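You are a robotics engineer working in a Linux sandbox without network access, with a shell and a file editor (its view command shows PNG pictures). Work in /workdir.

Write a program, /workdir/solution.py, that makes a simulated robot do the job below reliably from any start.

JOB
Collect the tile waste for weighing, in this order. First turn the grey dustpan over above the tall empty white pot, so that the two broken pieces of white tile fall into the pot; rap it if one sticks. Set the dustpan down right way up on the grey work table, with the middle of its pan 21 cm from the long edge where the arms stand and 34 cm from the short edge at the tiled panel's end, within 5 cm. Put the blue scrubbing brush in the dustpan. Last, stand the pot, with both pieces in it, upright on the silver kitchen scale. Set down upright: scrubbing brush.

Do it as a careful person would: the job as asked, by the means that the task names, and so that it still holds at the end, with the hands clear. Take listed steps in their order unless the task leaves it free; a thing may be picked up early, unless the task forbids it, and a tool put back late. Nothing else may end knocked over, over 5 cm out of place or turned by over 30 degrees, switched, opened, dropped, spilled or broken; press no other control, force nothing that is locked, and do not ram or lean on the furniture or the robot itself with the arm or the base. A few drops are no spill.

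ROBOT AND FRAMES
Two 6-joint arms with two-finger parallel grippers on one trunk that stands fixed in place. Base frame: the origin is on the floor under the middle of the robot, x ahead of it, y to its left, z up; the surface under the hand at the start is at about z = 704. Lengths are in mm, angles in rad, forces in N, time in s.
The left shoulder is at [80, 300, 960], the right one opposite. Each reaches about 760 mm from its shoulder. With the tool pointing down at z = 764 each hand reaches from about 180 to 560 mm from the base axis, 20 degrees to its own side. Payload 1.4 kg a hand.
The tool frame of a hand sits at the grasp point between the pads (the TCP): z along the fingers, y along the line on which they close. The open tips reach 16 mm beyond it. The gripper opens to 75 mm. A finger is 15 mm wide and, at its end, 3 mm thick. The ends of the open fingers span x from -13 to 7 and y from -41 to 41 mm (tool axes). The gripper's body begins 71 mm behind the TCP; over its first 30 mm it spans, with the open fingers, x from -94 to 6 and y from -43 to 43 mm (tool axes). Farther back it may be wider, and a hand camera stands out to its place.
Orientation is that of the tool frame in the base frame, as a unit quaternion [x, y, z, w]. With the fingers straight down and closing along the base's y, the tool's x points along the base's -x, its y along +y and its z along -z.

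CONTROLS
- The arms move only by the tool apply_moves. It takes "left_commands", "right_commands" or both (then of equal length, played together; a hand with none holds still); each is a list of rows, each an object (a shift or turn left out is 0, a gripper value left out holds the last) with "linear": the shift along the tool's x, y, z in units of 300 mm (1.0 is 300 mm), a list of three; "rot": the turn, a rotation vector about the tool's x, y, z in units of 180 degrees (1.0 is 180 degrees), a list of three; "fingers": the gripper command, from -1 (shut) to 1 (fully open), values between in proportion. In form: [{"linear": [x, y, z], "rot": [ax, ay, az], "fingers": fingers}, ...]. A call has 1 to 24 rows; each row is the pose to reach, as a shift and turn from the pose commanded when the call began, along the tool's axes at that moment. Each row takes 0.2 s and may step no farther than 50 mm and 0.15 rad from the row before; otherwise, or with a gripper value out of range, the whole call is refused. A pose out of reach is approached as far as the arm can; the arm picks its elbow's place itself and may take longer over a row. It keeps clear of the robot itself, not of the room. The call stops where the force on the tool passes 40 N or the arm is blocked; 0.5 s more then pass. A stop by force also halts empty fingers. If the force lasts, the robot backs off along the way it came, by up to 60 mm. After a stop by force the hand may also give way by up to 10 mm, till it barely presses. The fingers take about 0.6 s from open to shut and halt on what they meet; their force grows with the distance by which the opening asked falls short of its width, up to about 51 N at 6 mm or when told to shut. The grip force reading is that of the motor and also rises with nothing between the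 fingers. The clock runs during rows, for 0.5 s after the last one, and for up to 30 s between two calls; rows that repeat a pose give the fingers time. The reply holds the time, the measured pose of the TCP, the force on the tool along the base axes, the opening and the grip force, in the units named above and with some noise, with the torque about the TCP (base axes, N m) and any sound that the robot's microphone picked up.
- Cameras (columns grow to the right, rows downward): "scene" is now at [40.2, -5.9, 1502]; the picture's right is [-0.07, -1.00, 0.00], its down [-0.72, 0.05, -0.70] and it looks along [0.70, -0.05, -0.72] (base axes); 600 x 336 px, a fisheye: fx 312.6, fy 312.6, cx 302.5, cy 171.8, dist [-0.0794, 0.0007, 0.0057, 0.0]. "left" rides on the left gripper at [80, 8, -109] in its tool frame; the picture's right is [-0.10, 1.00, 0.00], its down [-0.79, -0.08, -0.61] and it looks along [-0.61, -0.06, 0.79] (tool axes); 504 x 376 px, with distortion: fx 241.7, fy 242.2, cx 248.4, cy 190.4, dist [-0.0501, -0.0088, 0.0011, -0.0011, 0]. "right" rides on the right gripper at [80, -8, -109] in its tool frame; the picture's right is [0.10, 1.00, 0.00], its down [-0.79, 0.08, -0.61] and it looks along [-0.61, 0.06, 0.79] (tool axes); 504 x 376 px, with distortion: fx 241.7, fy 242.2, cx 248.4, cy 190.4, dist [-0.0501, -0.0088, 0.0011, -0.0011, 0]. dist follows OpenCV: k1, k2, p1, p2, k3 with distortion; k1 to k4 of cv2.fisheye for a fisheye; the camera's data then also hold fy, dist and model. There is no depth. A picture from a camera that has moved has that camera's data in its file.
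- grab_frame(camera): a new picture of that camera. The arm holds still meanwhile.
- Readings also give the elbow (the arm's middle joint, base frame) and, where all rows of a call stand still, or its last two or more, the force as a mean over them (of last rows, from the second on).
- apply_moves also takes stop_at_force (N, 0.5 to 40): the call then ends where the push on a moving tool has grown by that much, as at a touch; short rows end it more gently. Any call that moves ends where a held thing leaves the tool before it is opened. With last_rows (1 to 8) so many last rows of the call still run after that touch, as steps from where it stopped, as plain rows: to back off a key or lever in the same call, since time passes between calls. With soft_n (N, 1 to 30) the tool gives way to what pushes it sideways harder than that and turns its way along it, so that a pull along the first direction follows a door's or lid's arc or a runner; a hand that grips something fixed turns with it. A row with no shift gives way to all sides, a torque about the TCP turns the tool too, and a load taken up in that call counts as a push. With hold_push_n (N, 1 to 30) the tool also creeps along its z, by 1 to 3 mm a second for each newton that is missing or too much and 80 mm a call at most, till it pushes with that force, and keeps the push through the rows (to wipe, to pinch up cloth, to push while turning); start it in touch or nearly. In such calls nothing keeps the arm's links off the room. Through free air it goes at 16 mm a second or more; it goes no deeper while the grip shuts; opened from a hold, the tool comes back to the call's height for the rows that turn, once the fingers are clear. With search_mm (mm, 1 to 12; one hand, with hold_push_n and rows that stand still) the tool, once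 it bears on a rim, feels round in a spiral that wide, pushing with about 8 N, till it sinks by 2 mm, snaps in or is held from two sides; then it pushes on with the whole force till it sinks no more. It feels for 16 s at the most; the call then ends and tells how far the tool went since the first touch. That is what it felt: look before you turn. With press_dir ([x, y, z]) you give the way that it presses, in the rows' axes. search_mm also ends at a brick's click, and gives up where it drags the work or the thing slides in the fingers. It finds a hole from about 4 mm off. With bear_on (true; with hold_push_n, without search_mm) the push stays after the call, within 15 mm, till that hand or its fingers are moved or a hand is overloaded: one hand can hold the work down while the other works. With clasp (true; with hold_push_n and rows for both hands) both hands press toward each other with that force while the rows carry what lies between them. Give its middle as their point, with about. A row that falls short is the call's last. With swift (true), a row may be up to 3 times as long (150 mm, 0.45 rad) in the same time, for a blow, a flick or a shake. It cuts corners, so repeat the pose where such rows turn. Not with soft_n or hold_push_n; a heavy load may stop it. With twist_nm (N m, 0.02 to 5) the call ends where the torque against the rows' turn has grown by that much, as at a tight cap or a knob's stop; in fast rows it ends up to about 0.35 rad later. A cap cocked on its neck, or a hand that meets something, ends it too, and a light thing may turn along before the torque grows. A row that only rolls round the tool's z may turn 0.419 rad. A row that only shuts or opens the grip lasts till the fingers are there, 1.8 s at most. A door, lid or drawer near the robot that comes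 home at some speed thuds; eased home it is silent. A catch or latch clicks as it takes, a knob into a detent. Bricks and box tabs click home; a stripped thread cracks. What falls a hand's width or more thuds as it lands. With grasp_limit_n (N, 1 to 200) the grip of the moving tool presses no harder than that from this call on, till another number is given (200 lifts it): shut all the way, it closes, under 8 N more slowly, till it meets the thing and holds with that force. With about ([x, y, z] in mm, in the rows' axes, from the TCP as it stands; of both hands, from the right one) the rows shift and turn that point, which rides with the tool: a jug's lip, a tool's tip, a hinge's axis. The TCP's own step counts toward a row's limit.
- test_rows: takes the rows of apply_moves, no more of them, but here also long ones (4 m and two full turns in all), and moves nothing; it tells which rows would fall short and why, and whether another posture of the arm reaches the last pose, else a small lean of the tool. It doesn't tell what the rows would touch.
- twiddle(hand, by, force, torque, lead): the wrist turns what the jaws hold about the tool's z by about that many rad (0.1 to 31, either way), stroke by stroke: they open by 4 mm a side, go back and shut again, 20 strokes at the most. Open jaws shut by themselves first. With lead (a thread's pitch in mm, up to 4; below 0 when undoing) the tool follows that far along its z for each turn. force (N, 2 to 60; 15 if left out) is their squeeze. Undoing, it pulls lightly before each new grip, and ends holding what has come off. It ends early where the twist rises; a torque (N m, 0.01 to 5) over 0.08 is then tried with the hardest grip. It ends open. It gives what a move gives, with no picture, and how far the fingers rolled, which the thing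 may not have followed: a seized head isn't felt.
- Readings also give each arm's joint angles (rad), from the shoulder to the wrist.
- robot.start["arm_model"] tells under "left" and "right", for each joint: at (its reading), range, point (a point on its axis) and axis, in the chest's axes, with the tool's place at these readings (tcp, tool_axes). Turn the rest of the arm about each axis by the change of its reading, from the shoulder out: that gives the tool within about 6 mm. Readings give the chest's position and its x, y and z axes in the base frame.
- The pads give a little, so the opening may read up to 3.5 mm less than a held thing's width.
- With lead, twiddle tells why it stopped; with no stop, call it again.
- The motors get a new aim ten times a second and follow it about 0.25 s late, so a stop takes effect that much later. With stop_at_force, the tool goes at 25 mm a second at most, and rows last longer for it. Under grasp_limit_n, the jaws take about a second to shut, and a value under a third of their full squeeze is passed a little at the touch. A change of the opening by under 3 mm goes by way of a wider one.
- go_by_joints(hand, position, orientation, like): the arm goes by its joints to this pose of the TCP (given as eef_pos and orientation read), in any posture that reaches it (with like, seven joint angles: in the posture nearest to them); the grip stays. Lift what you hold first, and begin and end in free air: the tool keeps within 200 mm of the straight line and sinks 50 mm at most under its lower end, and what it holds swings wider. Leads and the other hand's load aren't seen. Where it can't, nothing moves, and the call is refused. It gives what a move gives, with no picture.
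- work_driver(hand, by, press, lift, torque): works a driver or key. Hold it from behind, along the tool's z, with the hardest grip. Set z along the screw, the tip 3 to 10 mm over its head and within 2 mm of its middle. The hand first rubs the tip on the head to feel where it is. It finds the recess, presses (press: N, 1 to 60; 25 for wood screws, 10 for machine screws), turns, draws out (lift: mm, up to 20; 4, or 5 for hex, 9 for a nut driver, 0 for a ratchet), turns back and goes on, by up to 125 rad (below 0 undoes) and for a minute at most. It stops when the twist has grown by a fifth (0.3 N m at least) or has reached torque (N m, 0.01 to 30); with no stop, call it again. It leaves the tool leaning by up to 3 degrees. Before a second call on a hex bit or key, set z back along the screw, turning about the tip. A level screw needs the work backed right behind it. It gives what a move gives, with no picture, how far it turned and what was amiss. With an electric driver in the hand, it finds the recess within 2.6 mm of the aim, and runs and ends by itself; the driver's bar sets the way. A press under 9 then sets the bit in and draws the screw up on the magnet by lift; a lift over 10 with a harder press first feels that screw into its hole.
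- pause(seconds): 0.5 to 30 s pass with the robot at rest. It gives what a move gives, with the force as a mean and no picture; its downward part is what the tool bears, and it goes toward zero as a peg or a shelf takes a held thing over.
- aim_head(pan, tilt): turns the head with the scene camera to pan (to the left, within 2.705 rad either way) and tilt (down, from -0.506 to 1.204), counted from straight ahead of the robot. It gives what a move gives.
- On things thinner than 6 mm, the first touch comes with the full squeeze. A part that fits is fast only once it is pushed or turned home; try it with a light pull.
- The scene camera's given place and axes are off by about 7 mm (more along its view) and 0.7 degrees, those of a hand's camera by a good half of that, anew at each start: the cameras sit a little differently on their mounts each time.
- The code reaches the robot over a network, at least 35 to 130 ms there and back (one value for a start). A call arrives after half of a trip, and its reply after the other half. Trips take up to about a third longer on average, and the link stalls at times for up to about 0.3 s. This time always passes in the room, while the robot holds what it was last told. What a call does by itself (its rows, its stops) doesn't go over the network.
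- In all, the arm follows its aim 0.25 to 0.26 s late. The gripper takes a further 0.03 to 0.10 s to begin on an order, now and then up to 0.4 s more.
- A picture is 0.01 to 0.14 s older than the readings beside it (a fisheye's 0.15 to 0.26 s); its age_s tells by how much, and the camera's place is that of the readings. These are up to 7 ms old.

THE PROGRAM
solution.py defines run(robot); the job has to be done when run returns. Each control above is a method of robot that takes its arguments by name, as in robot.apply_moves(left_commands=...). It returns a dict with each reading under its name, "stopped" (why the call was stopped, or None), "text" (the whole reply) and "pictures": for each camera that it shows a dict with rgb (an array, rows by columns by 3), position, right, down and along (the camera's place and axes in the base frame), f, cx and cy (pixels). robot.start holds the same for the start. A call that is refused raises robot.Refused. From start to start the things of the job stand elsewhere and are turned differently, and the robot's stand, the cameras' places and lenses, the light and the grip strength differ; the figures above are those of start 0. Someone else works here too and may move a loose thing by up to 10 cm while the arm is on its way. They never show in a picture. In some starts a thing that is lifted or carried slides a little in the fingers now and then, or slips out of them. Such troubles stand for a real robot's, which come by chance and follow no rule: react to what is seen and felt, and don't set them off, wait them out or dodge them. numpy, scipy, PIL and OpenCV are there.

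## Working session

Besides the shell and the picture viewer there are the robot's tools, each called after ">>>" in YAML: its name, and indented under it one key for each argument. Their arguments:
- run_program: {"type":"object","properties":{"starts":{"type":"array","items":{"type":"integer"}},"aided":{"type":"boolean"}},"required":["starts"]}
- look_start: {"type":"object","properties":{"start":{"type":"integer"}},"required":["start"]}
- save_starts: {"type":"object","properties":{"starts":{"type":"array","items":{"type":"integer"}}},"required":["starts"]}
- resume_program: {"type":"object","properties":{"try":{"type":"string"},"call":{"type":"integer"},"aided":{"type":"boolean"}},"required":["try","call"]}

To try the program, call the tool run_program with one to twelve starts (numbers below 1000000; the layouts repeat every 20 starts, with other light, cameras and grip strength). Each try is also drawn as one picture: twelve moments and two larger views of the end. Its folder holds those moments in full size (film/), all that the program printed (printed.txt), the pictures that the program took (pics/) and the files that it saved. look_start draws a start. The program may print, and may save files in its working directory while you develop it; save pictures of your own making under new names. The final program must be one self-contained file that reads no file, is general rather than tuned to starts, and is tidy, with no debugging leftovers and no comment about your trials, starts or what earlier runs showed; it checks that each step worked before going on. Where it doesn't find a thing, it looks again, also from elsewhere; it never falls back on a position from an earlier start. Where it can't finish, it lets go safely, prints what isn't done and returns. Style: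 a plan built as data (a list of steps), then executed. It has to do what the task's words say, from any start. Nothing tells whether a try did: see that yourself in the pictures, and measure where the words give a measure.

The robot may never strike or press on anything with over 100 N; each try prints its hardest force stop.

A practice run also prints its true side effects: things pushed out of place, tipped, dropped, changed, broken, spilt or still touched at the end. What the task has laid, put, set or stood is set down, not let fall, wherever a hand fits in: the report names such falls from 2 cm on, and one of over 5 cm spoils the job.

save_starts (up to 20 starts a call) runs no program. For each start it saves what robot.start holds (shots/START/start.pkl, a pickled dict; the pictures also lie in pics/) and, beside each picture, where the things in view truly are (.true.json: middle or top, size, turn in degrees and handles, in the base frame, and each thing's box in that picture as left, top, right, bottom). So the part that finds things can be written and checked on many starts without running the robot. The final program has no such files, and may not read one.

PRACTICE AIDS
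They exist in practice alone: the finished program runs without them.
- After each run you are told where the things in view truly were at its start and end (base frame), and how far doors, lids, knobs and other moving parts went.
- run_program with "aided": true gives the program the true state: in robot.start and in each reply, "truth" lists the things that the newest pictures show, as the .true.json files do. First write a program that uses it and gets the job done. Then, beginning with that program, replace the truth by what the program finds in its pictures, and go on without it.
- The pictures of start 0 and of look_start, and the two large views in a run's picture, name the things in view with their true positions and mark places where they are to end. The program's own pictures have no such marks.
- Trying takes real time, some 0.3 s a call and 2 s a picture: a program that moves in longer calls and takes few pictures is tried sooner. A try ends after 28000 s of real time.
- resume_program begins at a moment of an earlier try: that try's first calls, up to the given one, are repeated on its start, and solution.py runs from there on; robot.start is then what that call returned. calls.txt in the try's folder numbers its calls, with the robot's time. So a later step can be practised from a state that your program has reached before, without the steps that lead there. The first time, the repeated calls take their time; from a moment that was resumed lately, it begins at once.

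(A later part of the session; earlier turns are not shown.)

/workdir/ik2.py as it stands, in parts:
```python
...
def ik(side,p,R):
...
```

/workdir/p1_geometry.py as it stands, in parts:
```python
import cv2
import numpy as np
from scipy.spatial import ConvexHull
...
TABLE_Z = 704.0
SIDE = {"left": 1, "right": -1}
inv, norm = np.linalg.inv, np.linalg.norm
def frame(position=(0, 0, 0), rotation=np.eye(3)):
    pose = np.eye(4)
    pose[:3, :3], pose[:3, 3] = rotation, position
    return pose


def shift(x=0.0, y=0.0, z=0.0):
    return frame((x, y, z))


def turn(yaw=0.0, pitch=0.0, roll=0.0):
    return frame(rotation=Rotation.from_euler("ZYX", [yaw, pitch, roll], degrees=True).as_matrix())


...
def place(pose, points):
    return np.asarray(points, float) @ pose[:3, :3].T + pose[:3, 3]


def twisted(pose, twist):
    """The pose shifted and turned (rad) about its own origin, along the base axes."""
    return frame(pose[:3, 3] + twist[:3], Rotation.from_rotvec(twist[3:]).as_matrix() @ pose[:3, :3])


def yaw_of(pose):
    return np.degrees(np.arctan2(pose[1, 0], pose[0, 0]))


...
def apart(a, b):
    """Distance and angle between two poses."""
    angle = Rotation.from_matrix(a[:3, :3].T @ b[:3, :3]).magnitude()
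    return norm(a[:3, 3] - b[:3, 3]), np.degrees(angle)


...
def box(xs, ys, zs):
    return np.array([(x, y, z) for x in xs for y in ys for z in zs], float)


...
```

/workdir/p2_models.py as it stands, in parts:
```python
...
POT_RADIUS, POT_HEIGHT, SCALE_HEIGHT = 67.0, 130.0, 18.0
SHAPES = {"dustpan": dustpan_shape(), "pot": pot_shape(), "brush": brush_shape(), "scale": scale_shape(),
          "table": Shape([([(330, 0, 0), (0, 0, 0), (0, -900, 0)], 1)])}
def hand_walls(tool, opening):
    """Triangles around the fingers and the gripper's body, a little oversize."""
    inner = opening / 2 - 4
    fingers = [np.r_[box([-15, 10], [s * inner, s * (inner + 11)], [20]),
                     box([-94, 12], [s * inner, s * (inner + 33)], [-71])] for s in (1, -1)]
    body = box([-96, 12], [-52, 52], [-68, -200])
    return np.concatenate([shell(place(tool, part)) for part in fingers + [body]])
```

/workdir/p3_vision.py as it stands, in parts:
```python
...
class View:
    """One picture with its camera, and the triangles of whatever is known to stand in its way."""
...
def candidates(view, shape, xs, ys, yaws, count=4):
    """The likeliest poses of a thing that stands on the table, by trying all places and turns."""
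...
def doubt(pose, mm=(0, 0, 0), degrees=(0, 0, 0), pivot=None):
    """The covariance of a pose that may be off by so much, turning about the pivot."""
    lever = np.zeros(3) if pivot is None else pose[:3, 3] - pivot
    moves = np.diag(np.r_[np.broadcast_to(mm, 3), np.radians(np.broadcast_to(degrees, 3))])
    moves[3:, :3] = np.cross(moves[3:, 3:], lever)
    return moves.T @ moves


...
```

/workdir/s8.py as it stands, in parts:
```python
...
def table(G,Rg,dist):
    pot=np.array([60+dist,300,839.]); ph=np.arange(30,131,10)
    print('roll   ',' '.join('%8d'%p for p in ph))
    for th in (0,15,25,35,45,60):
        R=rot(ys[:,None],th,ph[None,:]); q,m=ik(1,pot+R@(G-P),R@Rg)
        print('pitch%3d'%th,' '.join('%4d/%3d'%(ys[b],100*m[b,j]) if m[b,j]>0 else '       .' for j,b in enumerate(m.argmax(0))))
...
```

```bash
cd /workdir && ls runs/009_start*/ | head -30; cat runs/009_start13/calls.txt | head -20; cat e5.py e6.py | head -80
```

```text
runs/009_start1/:
calls.txt
film
film.png
full.txt
log.pkl
pics
printed.txt
solution.py

runs/009_start13/:
calls.txt
film
film.png
full.txt
log.pkl
pics
printed.txt
solution.py

runs/009_start14/:
calls.txt
film
film.png
full.txt
log.pkl
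pics
printed.txt
solution.py

1 1.4 s aim_head
2 4.0 s apply_moves
3 6.5 s apply_moves
4 6.6 s grab_frame
5 10.0 s apply_moves
6 10.1 s grab_frame
7 12.2 s apply_moves
8 12.2 s grab_frame
9 13.9 s apply_moves
10 14.0 s grab_frame
11 15.2 s apply_moves
12 17.2 s apply_moves
13 18.9 s apply_moves
14 19.0 s grab_frame
15 19.1 s grab_frame
16 21.6 s apply_moves
17 21.7 s grab_frame
18 22.5 s apply_moves
19 23.3 s apply_moves
20 23.4 s grab_frame
import builtins
def print(*a):
    builtins.print(*a,file=open('full.txt','a'))
    if str(a[0]).startswith('#'): builtins.print(*a)
def run(robot):
    s=X(robot); S=('dustpan',)
    def pic(c,tag):
        t=s.pic(c,S); s.log[-1]['tag']=tag; return t
    s.r=robot.aim_head(pan=0,tilt=1.1); s.park('right'); s.park('left'); pic('scene','survey')
    def pan():
        o,Rp=pan_true(s.truth['dustpan'],rot(s.truth['dustpan']['yaw'])); o[2]=704
        return o,rot(s.truth['dustpan']['yaw'])
    for G,a,f in [((-79,55,24),0,0.2),((-79,55,24),-15,0.2),((-79,45,22),-25,0.2)]:
        G=np.array(G,float); o,Rp=pan(); Rg=Rp@rot(90,a)@D
        s.go('left',o+Rp@(G+[0,0,70]),Rg,f,mm=45,rad=0.14)
        s.go('left',o+Rp@G,Rg,mm=15); settle(s,'left',o+Rp@G,Rg); pic('left','at')
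        s.grip('left',-1,grasp_limit_n=200); w=s.r['left_gripper_width']
        p,R=s.pose('left')
        s.go('left',p+[10,0,70],rot(0,-10)@R,mm=10); 
        out=[]
        for F in (200,40,32,25,18,12):
            if F<200: s.grip('left',-1,grasp_limit_n=F)
            s.r=robot.pause(seconds=2); pic('left','hold')
            p1,R1=s.pose('left'); t=s.truth['dustpan']; o1,Rq=pan_true(t,R1@Rg.T@Rp)
            e=eul(Rq.T@R1@D); out.append(f"{s.r['left_gripper_force']:.0f}N t{t['tilt']} z{t['foot_top_z'][0]-704:.0f} ({e[1]:.0f},{e[2]:.0f})")
            if t['foot_top_z'][0]<706: break
        print('#',G,a,w,' | '.join(out))
        s.go('left',p+[0,0,-10],R,mm=10); s.grip('left',f,grasp_limit_n=200); p1,R1=s.pose('left'); s.go('left',p1+[0,0,70],R1,mm=20); pic('left','after')
import builtins
def print(*a):
    builtins.print(*a,file=open('full.txt','a'))
    if str(a[0]).startswith('#'): builtins.print(*a)
def run(robot):
    s=X(robot); s.pic('left'); h='left'
    def rel():
        s.note(s.r); p1,R1=s.pose(h); t=s.truth['dustpan']
        return np.r_[np.array(t['centre'])-p1,np.array(t['handles'][0])-p1,t['tilt'],s.r['left_gripper_width'],s.r['time_s']]
    for k in range(0):
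        s.r=robot.pause(seconds=0.5); print('# still',rel())
    p,R=s.pose(h)
    for k in range(24):
        s.go(h,p+[0,0,6*(k+1)],R,mm=25); b=rel(); print('# up' if k==0 or np.abs(b-a)[:8].max()>1.6 else 'up',6*k+6,b,s.r['left_gripper_force'],s.r['left_eef_pos'][2]); a=b
```

```bash
cd /workdir && cat > p4_arms.py <<'E'


# ---------------------------------------------------------------- the arms

DOWN = turn(0, 180)
JOINT_LOW = np.array([-2.58, -1.536, 0.24, -1.536, -1.536, -2.059])
JOINT_HIGH = np.array([2.58, 2.059, 3.054, 1.536, 1.536, 2.059])


class Mishap(Exception):
    """Something went wrong that a new look and a new try may mend."""


def from_shoulder(hand, position):
    return position[:3] - (60, 300 * SIDE[hand], 960)


def bearing(hand, pose):
    x, y, _ = from_shoulder(hand, pose[:3, 3])
    return np.degrees(np.arctan2(y, x))


def ease(hand, pose):
    """How far (rad) the joints stay from their limits with the tool there; below 0 if out of reach."""
    upper, fore, wrist = 264.0, 252.2, 74.0
    x, y, z = from_shoulder(hand, place(pose, (-43.5, 0, -166.6)))
    swing = np.arctan2(y, x)
    tool_x, _, tool_z = (turn(-np.degrees(swing)) @ pose)[:3, :3].T
    dip = np.arctan2(tool_z[0], tool_z[2]) % (2 * np.pi)
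    out, up = np.hypot(x, y) - 20 - wrist * np.sin(dip), z - wrist * np.cos(dip)
    stretch = (out ** 2 + up ** 2 - upper ** 2 - fore ** 2) / (2 * upper * fore)
    if abs(stretch) > 1:
        return 1 - abs(stretch)
    bend = np.arccos(stretch)
    lift = np.arctan2(out, up) - np.arctan2(fore * np.sin(bend), upper + fore * stretch)
    unrolled = np.array([np.cos(dip), 0, -np.sin(dip)])
    roll = np.arctan2(np.cross(unrolled, tool_x) @ tool_z, unrolled @ tool_x)
    joints = np.array([swing, lift, bend + 0.24, dip - lift - bend - 0.24, np.arcsin(tool_z[1]), roll])
    return np.minimum(joints - JOINT_LOW, JOINT_HIGH - joints).min()


class Arm:
    """One arm. Its joints are soft, so every move is counted from where the tool is read to be.

    While it holds a load, `grasp` is the tool's pose in the load's frame, and `bias` the twist
    from where the scene camera has the tool to where the readings have it.
    """

    def __init__(self, robot, hand, readings):
        self.robot, self.hand, self.readings = robot, hand, readings
        self.load, self.grasp, self.bias = None, np.eye(4), np.zeros(6)

    @property
    def tool(self):
        rotation = Rotation.from_quat(self.readings[self.hand + "_orientation"]).as_matrix()
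        return frame(self.readings[self.hand + "_eef_pos"], rotation)

    @property
    def opening(self):
        return self.readings[self.hand + "_gripper_width"]

    @property
    def load_pose(self):
        return twisted(self.tool, -self.bias) @ inv(self.grasp)

    def send(self, rows, **options):
        reply = self.robot.apply_moves(**{self.hand + "_commands": rows}, **options)
        self.readings.update(reply)
        if self.load and self.opening < THINGS[self.load].widths[0]:
            name, self.load = self.load, None
            raise Mishap(f"the {name} left the fingers")
        if reply["stopped"] and "left the tool" not in reply["stopped"]:
            raise Mishap(f"the {self.hand} arm was stopped: {reply['stopped']}")
        return not reply["stopped"]

    def move(self, *poses, mm=30.0, degrees=6.0, **options):
        """Go through the poses, by at most so many mm and degrees a row."""
        path = [self.tool]
        for pose in poses:
            start = path[-1]
            count = max(1, int(np.ceil(np.max(np.divide(apart(start, pose), (mm, degrees))))))
            path += [twisted(start, twist_between(start, pose) * (k + 1) / count) for k in range(count)]
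        for first in range(0, len(path) - 1, 24):
            twists = [twist_between(np.eye(4), inv(path[first]) @ pose) for pose in path[first + 1:first + 25]]
            rows = [{"linear": list(t[:3] / 300), "rot": list(t[3:] / np.pi)} for t in twists]
            if not self.send(rows, **options):
                return self.move(*path[first + 1:], mm=mm, degrees=degrees, **options)

    def settle(self, pose, mm=2.5, degrees=1.2, tries=3):
        """Take out what the tool still trails the pose."""
        for _ in range(tries):
            if np.all(np.less(apart(self.tool, pose), (mm, degrees))):
                return
            self.move(pose, mm=15, degrees=3.5)

    def fingers(self, opening):
        self.send([{"fingers": opening / 37.5 - 1}] * 2)

    def tool_for(self, load_pose):
        return twisted(load_pose @ self.grasp, self.bias)

    def carry(self, *load_poses, **pace):
        self.move(*map(self.tool_for, load_poses), **pace)

    def set_down(self, load_pose):
        """Lower the load until the tool sinks no more, let go and draw the fingers out."""
        self.carry(shift(z=-5) @ load_pose, mm=10, degrees=3)
        for _ in range(6):
            before = self.tool
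            self.move(shift(z=-9) @ before, mm=9)
            if before[2, 3] - self.tool[2, 3] < 3:
                break
        thing, self.load = THINGS[self.load], None
        self.fingers(thing.opening)
        self.move(shift(z=thing.clearance) @ self.tool, mm=20)

    def gateway(self):
        return shift(340, 430 * SIDE[self.hand], 950) @ turn(25 * SIDE[self.hand], -30) @ DOWN

    def park(self):
        """Rise and swing aside, out of the scene camera's view of the table."""
        aside = shift(230, 580 * SIDE[self.hand], 980) @ turn(60 * SIDE[self.hand], -30) @ DOWN
        if apart(self.tool, aside)[0] > 60:
            rise = shift(z=np.clip(900 - self.tool[2, 3], 0, None)) @ self.tool
            self.move(rise, self.gateway(), aside, mm=45, degrees=8)
E
cat > p5_job.py <<'E'


# ---------------------------------------------------------------- the work place

@dataclass
class Thing:
    xs: tuple                 # where on the table to look for it
    ys: tuple
    yaws: range
    sure: float               # the least quality of a true fit in the scene camera
    sure_near: float = 0.0    # and in a hand's camera
    widths: tuple = ()        # what the fingers read when they hold it
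    opening: float = 0.0      # of the fingers, on the way to it and from it
    clearance: float = 0.0    # the rise that takes the fingers clear of it


THINGS = {
    "table": Thing((160, 440), (380, 700), range(-20, 21, 2), 0.6),
    "scale": Thing((260, 680), (-620, 100), range(-90, 90, 6), 0.55),
    "dustpan": Thing((330, 720), (-250, 480), range(-180, 180, 6), 0.58, 0.6, (1.2, 7), 44, 65),
    "pot": Thing((300, 720), (-520, 300), range(1), 0.4, 0.42, (1.5, 9), 48, 75),
    "brush": Thing((240, 720), (-100, 640), range(-180, 180, 10), 0.36, 0.4, (12, 34), 66, 60),
}


class Job:
    """The robot and what it has found out; `poses` are as the scene camera has them."""

    def __init__(self, robot):
        self.robot, self.readings = robot, dict(robot.aim_head(pan=0, tilt=1.1))
        self.left, self.right = (Arm(robot, hand, self.readings) for hand in SIDE)
        self.poses, self.eye_error = {}, None

    def look(self, camera, but=None):
        walls = [hand_walls(arm.tool, arm.opening) for arm in (self.left, self.right)]
        walls += [place(arm.load_pose, SHAPES[arm.load].walls) for arm in (self.left, self.right)
                  if arm.load not in (None, but)]
        view = View(self.robot.grab_frame(camera=camera)["pictures"][camera], np.concatenate(walls))
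        if camera == "scene":
            view.eye[2] -= self.eye_error or 0
        return view

    def find(self, view, name):
        """The pose of a thing anywhere on the table, or None."""
        thing, shape = THINGS[name], SHAPES[name]
        guesses = candidates(view, shape, thing.xs, thing.ys, thing.yaws)
        if name in self.poses:
            guesses.append(self.poses[name])
        pose, quality = max((fit(view, shape, g, doubt(g, (6, 6, 2), (0.4, 0.4, 3))) for g in guesses), key=lambda f: f[1])
        return pose if quality > thing.sure else None

    def survey(self, *names):
        """Swing both arms aside and find these things anew."""
        self.right.park()
        self.left.park()
        view = self.look("scene")
        if self.eye_error is None:
            pan = self.find(view, "dustpan")
            if pan is not None:
                self.eye_error = fit(view, SHAPES["dustpan"], pan, doubt(pan, 12, (0.6, 0.6, 2)))[0][2, 3] - TABLE_Z
                view.eye[2] -= self.eye_error
        for name in names:
            pose = self.find(view, name)
            if pose is None:
                raise Mishap(f"the {name} is not to be seen")
            self.poses[name] = shift(*pose[:3, 3]) @ turn(yaw_of(pose))
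        return view

    def pick(self, arm, name, grasp, stations):
        """Close in through the stations, looking at each, and take hold; all poses are in the thing's frame."""
        thing, shape, seen = THINGS[name], SHAPES[name], self.poses[name]
        arm.fingers(thing.opening)
        first = seen @ stations[0]
        arm.move(arm.gateway(), shift(z=max(0, 900 - first[2, 3])) @ first, mm=45, degrees=8)
        spread = (14, 14, 8), 3.0
        for station in stations + [grasp]:
            for _ in range(4):
                arm.move(seen @ station, mm=20)
                arm.settle(seen @ station, tries=3 if station is grasp else 1)
                covariance = doubt(seen, spread[0], (0, 0, spread[1])) + doubt(seen, 0, spread[1], arm.tool[:3, 3])
                pose, quality = fit(self.look(arm.hand), shape, seen, covariance)
                if quality < thing.sure_near:
                    raise Mishap(f"the {name} is not where it was")
                if name == "pot":
                    pose = pose @ turn(yaw_of(inv(pose) @ seen))
                off = apart(seen @ grasp, pose @ grasp)[0]
                seen, spread = pose, (5, 1.5)
                if off < (5 if station is grasp else 20):
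                    break
        arm.fingers(0)
        if not thing.widths[0] < arm.opening < thing.widths[1]:
            raise Mishap(f"the fingers missed the {name}")
        arm.load, arm.grasp = name, inv(seen) @ arm.tool
        arm.bias = twist_between(self.poses[name] @ arm.grasp, arm.tool)

    def sight_load(self, arm, mm=10, degrees=3.5):
        """See with the scene camera where the load truly is."""
        view, guess = self.look("scene", but=arm.load), arm.load_pose
        pose, quality = fit(view, SHAPES[arm.load], guess, doubt(guess, (mm, mm, 0.6 * mm), degrees, arm.tool[:3, 3]))
        if quality > THINGS[arm.load].sure:
            if arm.load == "pot":
                pose = pose @ turn(yaw_of(inv(pose) @ guess))
            arm.bias = twist_between(pose @ arm.grasp, arm.tool)
        return view


# ---------------------------------------------------------------- the steps

PAN_GRASP = shift(-31, 121, 23) @ turn(0, -42) @ DOWN
PAN_STATIONS = [shift(-69, -61, 92) @ PAN_GRASP, shift(-14, 0, 57) @ PAN_GRASP]
SPOUT = shift(152, -120, 8)
POUR = [(0, -8, 10, 50), (0, -8, 35, 45), (0, -3, 55, 40), (0, 5, 70, 32), (0, 15, 75, 18), (0, 24, 77, 8),
        (0, 32, 80, 3), (0, 36, 90, 3), (10, 38, 105, 8), (19, 38, 118, 15)]
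POUR_RANGE = 600


def pot_grasp(pot):
    """On the right side of the rim, deep and leaning like the wall; in the frame of a pot with no yaw."""
    return turn(bearing("right", pot) - 8) @ shift(0, -62, 94) @ turn(0, 0, 5) @ turn(0, -20) @ DOWN


def pick_pot(job):
    pot = job.poses["pot"] = shift(*job.poses["pot"][:3, 3])
    grasp = pot_grasp(pot)
    job.pick(job.right, "pot", grasp, [shift(0, 25, 135) @ grasp, shift(z=75) @ grasp])


def stand_pot(job, spot, rise):
    arm, start = job.right, job.poses["pot"]
    spot = spot @ turn(bearing("right", spot) - bearing("right", start))
    arm.carry(shift(z=rise + 10) @ start, mm=12)
    arm.settle(arm.tool_for(shift(z=rise) @ start), 6, 3, 1)
    above = shift(z=start[2, 3] + rise - spot[2, 3]) @ spot
    arm.carry(above, mm=20)
    job.sight_load(arm, 8, 3)
    arm.settle(arm.tool_for(above), 3, 2, 2)
    arm.set_down(spot)
    job.poses["pot"] = spot


def pan_goal(job):
    return job.poses["table"] @ shift(210, -340) @ shift(-10)


def gap(points, pose, xs, ys):
    """The distance of points from a rectangle in the pose's frame."""
    local = place(inv(pose), points)[..., :2]
    return norm(local - np.clip(local, (xs[0], ys[0]), (xs[1], ys[1])), axis=-1)


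def pan_gap(points, pan):
    return np.minimum(gap(points, pan, (-80, 133), (-122, 122)), gap(points, pan, (-209, -80), (-12, 12)))


def pour_distance(position):
    return norm(from_shoulder("left", position)[:2])


def bring_pot_near(job):
    job.survey("table", "scale", "dustpan", "pot", "brush")
    start = job.poses["pot"][:3, 3]
    if pour_distance(start) < POUR_RANGE:
        return
    spots = start + box(range(-160, 41, 5), range(-60, 161, 5), [0])
    ways = start + np.linspace(0.3, 1, 8)[:, None, None] * (spots - start)
    room = np.min([pan_gap(ways, job.poses["dustpan"]).min(0), pan_gap(spots, pan_goal(job)),
                   gap(spots, job.poses["scale"], (-110, 110), (-85, 85)),
                   place(inv(job.poses["table"]), spots)[:, 0] + 15], 0) - POT_RADIUS
    excess = np.array([max(0, pour_distance(s) - POUR_RANGE + 25) for s in spots])
    spot = spots[np.argmin(excess + 3 * np.maximum(0, 28 - room) + 0.1 * norm(spots - start, axis=1))]
    pick_pot(job)
    stand_pot(job, shift(*spot), 20)
    job.survey("dustpan", "pot", "brush")


def pick_pan(job):
    job.pick(job.left, "dustpan", PAN_GRASP, PAN_STATIONS)
    job.left.move(shift(10, 0, 60) @ twisted(job.left.tool, np.r_[0, 0, 0, np.radians(-6), 0, 0]), mm=12)


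def pour_pose(pot, key, extra=0):
    yaw, pitch, roll, height = key
    return shift(*pot[:3, 3]) @ shift(z=POT_HEIGHT + height + extra) @ turn(bearing("left", pot) - 16 + yaw, pitch, roll) @ inv(SPOUT)


def empty_pan(job):
    arm = job.left
    pick_pan(job)
    arm.carry(shift(z=POT_HEIGHT + 55) @ job.poses["dustpan"] @ turn(0, -6), mm=25)
    view = job.sight_load(arm)
    for index, key in enumerate(POUR):
        pose = pour_pose(job.poses["pot"], key)
        arm.carry(pose, degrees=6 if index < 1 else 3.5 if index < 3 else 2)
        if index < 5:
            job.sight_load(arm)
            arm.settle(arm.tool_for(pose), 5, 2.5, 2)
    arm.carry(*[pour_pose(job.poses["pot"], POUR[i], 35) for i in (8, 6, 3, 1)], pour_pose(job.poses["pot"], POUR[0], 15), mm=40, degrees=7)
    job.sight_load(arm)


def place_pan(job):
    arm, goal = job.left, pan_goal(job)
    arm.carry(shift(z=POT_HEIGHT + 45) @ goal, mm=35, degrees=7)
    job.sight_load(arm)
    arm.carry(shift(z=30) @ goal, mm=20)
    job.sight_load(arm)
    arm.settle(arm.tool_for(shift(z=25) @ goal), 4, 2, 2)
    arm.set_down(goal)
    job.survey("dustpan", "brush")


def place_brush(job):
    arm, brush, pan = job.left, job.poses["brush"], job.poses["dustpan"]

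    def comfort(option):
        grasp, spot, penalty = option
        poses = [shift(z=z) @ base @ grasp for base in (brush, spot) for z in (0, 80)]
        return min(0.3, *(ease("left", pose) for pose in poses)) - penalty

    options = [(shift(-10, 0, 71) @ turn(flip, lean) @ DOWN, pan @ shift(-5, 0, 3) @ turn(across + skew),
                0.003 * abs(lean) + 0.002 * abs(skew))
               for flip in (0, 180) for lean in (0, -10, 10, -20, -30) for across in (90, -90) for skew in (0, -15, 15)]
    grasp, spot, _ = max(options, key=comfort)
    job.pick(arm, "brush", grasp, [shift(z=85) @ grasp, shift(z=45) @ grasp])
    arm.carry(shift(z=80) @ brush, mm=15)
    start, end = arm.tool, arm.tool_for(shift(z=75) @ spot)
    middle = shift(*(start + end)[:3, 3] / 2) @ turn((yaw_of(start @ DOWN) + yaw_of(end @ DOWN)) / 2 - yaw_of(start @ DOWN)) @ frame(rotation=start[:3, :3])
    arm.move(middle, end, degrees=7)
    arm.settle(end, 4, 2, 1)
    arm.set_down(spot)
    job.poses["brush"] = spot
    job.survey("dustpan", "brush", "pot", "scale")


def weigh_pot(job):
    pick_pot(job)
    stand_pot(job, shift(*place(job.poses["scale"], (18, 0, SCALE_HEIGHT))), 45)
    job.survey("pot")


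PLAN = [bring_pot_near, empty_pan, place_pan, place_brush, weigh_pot]


def run(robot):
    job = Job(robot)
    for step in PLAN:
        try:
            step(job)
        except Mishap as mishap:
            print(step.__name__, mishap)
            return
E
python3 - <<'E'
s=open('/workdir/p1_geometry.py').read()
s=s.replace("import cv2\n","from dataclasses import dataclass\n\nimport cv2\n")
s=s.replace('''def yaw_of(pose):''','''def twist_between(start, end):
    return np.r_[end[:3, 3] - start[:3, 3], Rotation.from_matrix(end[:3, :3] @ start[:3, :3].T).as_rotvec()]


def yaw_of(pose):''')
open('/workdir/p1_geometry.py','w').write(s)
E
cat > harness.py <<'E'


# ---- development harness
import pickle as _pk, sys as _sys, builtins as _b
np.set_printoptions(precision=1, suppress=True, linewidth=200)
_L = []; _K = {}; _J = [None]; _last = {}
def _say(*a): _b.print(*a, file=open('full.txt', 'a'))
def print(*a): _say('PRINT', *a); _b.print(*a)
def _who():
    f, out = _sys._getframe(2), []
    while f:
        n = f.f_code.co_name
        if n == '_run': break
        if n[0] not in '_<' and n not in ('send', 'run', 'look'): out.append(n)
        f = f.f_back
    return '/'.join(out[::-1][-4:]) if 'run' else ''
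def _note(r):
    t = r.get('truth') or []
    if isinstance(t, dict): t = t['things']
    out = {}
    for x in t:
        n = x['name'] + (' top' if 'top' in x else '')
        if n == 'broken tile piece': n = 'tri' if x['size'][0] > 80 else 'quad'
        out[n] = x
    _K.update(out); return out
class _Spy:
    def __init__(s, robot): s._r = robot; s.start = robot.start; s.Refused = robot.Refused; s.read = dict(robot.start); _note(robot.start)
    def __getattr__(s, n):
        def _call(**kw):
            r = getattr(s._r, n)(**kw); t = _note(r)
            if n == 'grab_frame':
                c = kw['camera']
                _L.append(dict(cam=c, pic=r['pictures'][c], truth=t, tag=_who(), fits=[], r={k: v for k, v in s.read.items() if k not in ('pictures', 'truth', 'arm_model')}))
                _say('  PIC', len(_L) - 1, c, _who(), ' | '.join(f"{k[-6:]} {np.array(t[k]['centre'])} t{t[k].get('tilt')}" for k in ('dustpan', 'mixing pot', 'scrubbing brush', 'tri', 'quad') if k in t))
            else:
                s.read.update(r)
                if n == 'apply_moves':
                    h = 'left' if 'left_commands' in kw else 'right'; rows = kw[h + '_commands']
                    R = Rotation.from_quat(r[h + '_orientation']) * Rotation.from_euler('y', 180, degrees=True)
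                    extra = [l for l in r['text'].split('\n') if any(w in l for w in ('sound', 'hear', 'short', 'reach'))]
                    _say(f"{r['time_s']:6.1f}", h[0], _who(), len(rows), np.array(r[h + '_eef_pos']), R.as_euler('ZYX', degrees=True), 'w', r[h + '_gripper_width'], 'F', np.array(r[h + '_wrist_force']), r['stopped'] or '', *extra)
            return r
        return _call
_fit = fit
def fit(view, shape, guess, covariance):
    T, q = _fit(view, shape, guess, covariance)
    n = [k for k in SHAPES if SHAPES[k] is shape][0]
    _L[-1]['fits'].append((n, guess, covariance, T, q)); _L[-1]['eye'] = view.eye.copy(); _L[-1]['blockers'] = view.blockers
    if 'find' not in _who(): _say('    fit', n, 'q %.2f' % q, T[:3, 3], Rotation.from_matrix(T[:3, :3]).as_euler('ZYX', degrees=True), 'moved', (T - guess)[:3, 3], '%.1f' % apart(T, guess)[1])
    return T, q
_find = Job.find
def _f(s, view, name, *a, **k):
    T = _find(s, view, name, *a, **k)
    _say('    find', name, None if T is None else (T[:3, 3], round(yaw_of(T))), sorted([round(f[4], 2) for f in _L[-1]['fits'] if f[0] == name])[::-1][:5]); return T
Job.find = _f
_run = run
def run(robot):
    try: _run(_Spy(robot))
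    finally: _pk.dump(_L, open('log.pkl', 'wb'))
E
cat > mk.sh <<'E'
#!/bin/bash
cd /workdir
cat p1_geometry.py p2_models.py p3_vision.py p4_arms.py p5_job.py > final.py
if [ "$1" = final ]; then cp final.py solution.py; else cat final.py harness.py > solution.py; fi
python3 -c "import solution" && wc -l final.py
E
chmod +x mk.sh; ./mk.sh; python3 - <<'E'
import sys; sys.path.insert(0,'/workdir')
from final import *
import ik2
for k in range(6):
    T=shift(400+30*k,200,800)@turn(-20*k,-10*k,5*k)@DOWN
    print(ease('left',T), ik2.ik(1,T[:3,3],T[:3,:3])[1])
E
```

```text
724 final.py
0.7443095324049565 0.7443095324049565
0.9427864183024277 0.9427864183024277
1.1474084949040388 1.1474084949040388
1.0493614036574423 1.0493614036574423
1.0315104464270286 1.0315104464270286
0.6785799638303449 0.6785799638303449
```

>>> run_program:
  starts: [0,3]
  aided: true

```text
start 0: the program ran to its end; ended at 92 s after 57 calls; force stops 0; side effects: none; picture: runs/018_start0/film.png
truly, at the start (base frame, mm): dustpan middle [442.0, 205.0, 736.0], turned 0.0 degrees; mixing pot middle [442.0, -35.0, 769.0], turned -3.0 degrees; broken tile piece middle [550.0, 162.0, 714.0], turned -90.0 degrees; broken tile piece middle [462.0, 170.0, 711.0], turned -90.0 degrees; work table front strip top [380.0, -20.0, 704.0], turned -90.0 degrees; scrubbing brush middle [342.0, 474.0, 746.0], turned -160.0 degrees; dustpan top [480.0, 205.0, 709.0], turned 0.0 degrees; kitchen scale pan top [398.0, -265.0, 722.0], turned -90.0 degrees; kitchen scale middle [380.0, -265.0, 713.0], turned -90.0 degrees; kitchen scale tare button middle [294.0, -320.0, 723.0], slid to -0.0 (shut 0.0, open 2.0); rubber mallet middle [600.0, -175.0, 733.0], turned -87.0 degrees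; tiling sponge middle [630.0, 475.0, 727.0]; notched spreader middle [600.0, -574.0, 739.0], turned -86.0 degrees; suction lifter middle [380.0, -690.0, 760.0], turned -90.0 degrees
truly, at the end (base frame, mm): dustpan middle [412.0, 238.0, 736.0], turned 0.0 degrees; mixing pot middle [429.0, -54.0, 769.0], turned -5.0 degrees; broken tile piece middle [428.0, -55.0, 712.0], turned 149.0 degrees; broken tile piece middle [425.0, -72.0, 719.0], turned -3.0 degrees; work table front strip top [380.0, -20.0, 704.0], turned -90.0 degrees; scrubbing brush middle [441.0, 464.0, 746.0], turned -159.0 degrees; dustpan top [450.0, 238.0, 709.0], turned 0.0 degrees; kitchen scale pan top [398.0, -265.0, 722.0], turned -90.0 degrees; lifter lever middle [359.0, -690.0, 766.0], turned to 48.0 degrees (shut 48.0, open 0.0); tiling sponge middle [630.0, 475.0, 727.0]; suction lifter middle [380.0, -690.0, 760.0], turned -90.0 degrees; grout float middle [380.0, -870.0, 739.0], turned -98.0 degrees
truly, parts that move: kitchen scale tare button slides from 0 (shut) to 2 (open) mm: -0 at the start, -0 to -0 on the way, -0 at the end; lifter lever turns from 48 (shut) to 0 (open) degrees: 48 at the start, 48 to 48 on the way, 48 at the end
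place_brush the brush is not where it was

start 3: the program ran to its end; ended at 185 s after 122 calls; force stops 0; side effects: chip on the floor; picture: runs/018_start3/film.png
truly, at the start (base frame, mm): dustpan middle [542.0, 15.0, 736.0], turned 0.0 degrees; mixing pot middle [500.0, -222.0, 769.0], turned 32.0 degrees; broken tile piece middle [650.0, -28.0, 714.0], turned -90.0 degrees; broken tile piece middle [562.0, -20.0, 711.0], turned -90.0 degrees; work table front strip top [480.0, -120.0, 704.0], turned -90.0 degrees; scrubbing brush middle [478.0, 392.0, 746.0], turned -26.0 degrees; dustpan top [580.0, 15.0, 709.0], turned 0.0 degrees; kitchen scale pan top [498.0, -455.0, 722.0], turned -90.0 degrees; kitchen scale middle [480.0, -455.0, 713.0], turned -90.0 degrees; kitchen scale tare button middle [394.0, -510.0, 723.0], slid to -0.0 (shut 0.0, open 2.0); tiling sponge middle [730.0, 375.0, 727.0]; rubber mallet middle [700.0, -365.0, 733.0], turned -87.0 degrees
truly, at the end (base frame, mm): dustpan middle [526.0, 142.0, 736.0], turned -1.0 degrees; mixing pot middle [506.0, -460.0, 787.0], turned 12.0 degrees; work table front strip top [480.0, -120.0, 704.0], turned -90.0 degrees; scrubbing brush middle [566.0, 151.0, 750.0], turned -73.0 degrees; dustpan top [564.0, 142.0, 709.0], turned -1.0 degrees; kitchen scale pan top [498.0, -455.0, 722.0], turned -90.0 degrees; kitchen scale tare button middle [394.0, -510.0, 723.0], slid to -0.0 (shut 0.0, open 2.0); kitchen scale middle [480.0, -455.0, 713.0], turned -90.0 degrees; lifter lever middle [459.0, -790.0, 766.0], turned to 48.0 degrees (shut 48.0, open 0.0); suction lifter middle [480.0, -790.0, 760.0], turned -90.0 degrees
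truly, parts that move: kitchen scale tare button slides from 0 (shut) to 2 (open) mm: -0 at the start, -0 to -0 on the way, -0 at the end; lifter lever turns from 48 (shut) to 0 (open) degrees: 48 at the start, 48 to 48 on the way, 48 at the end
```

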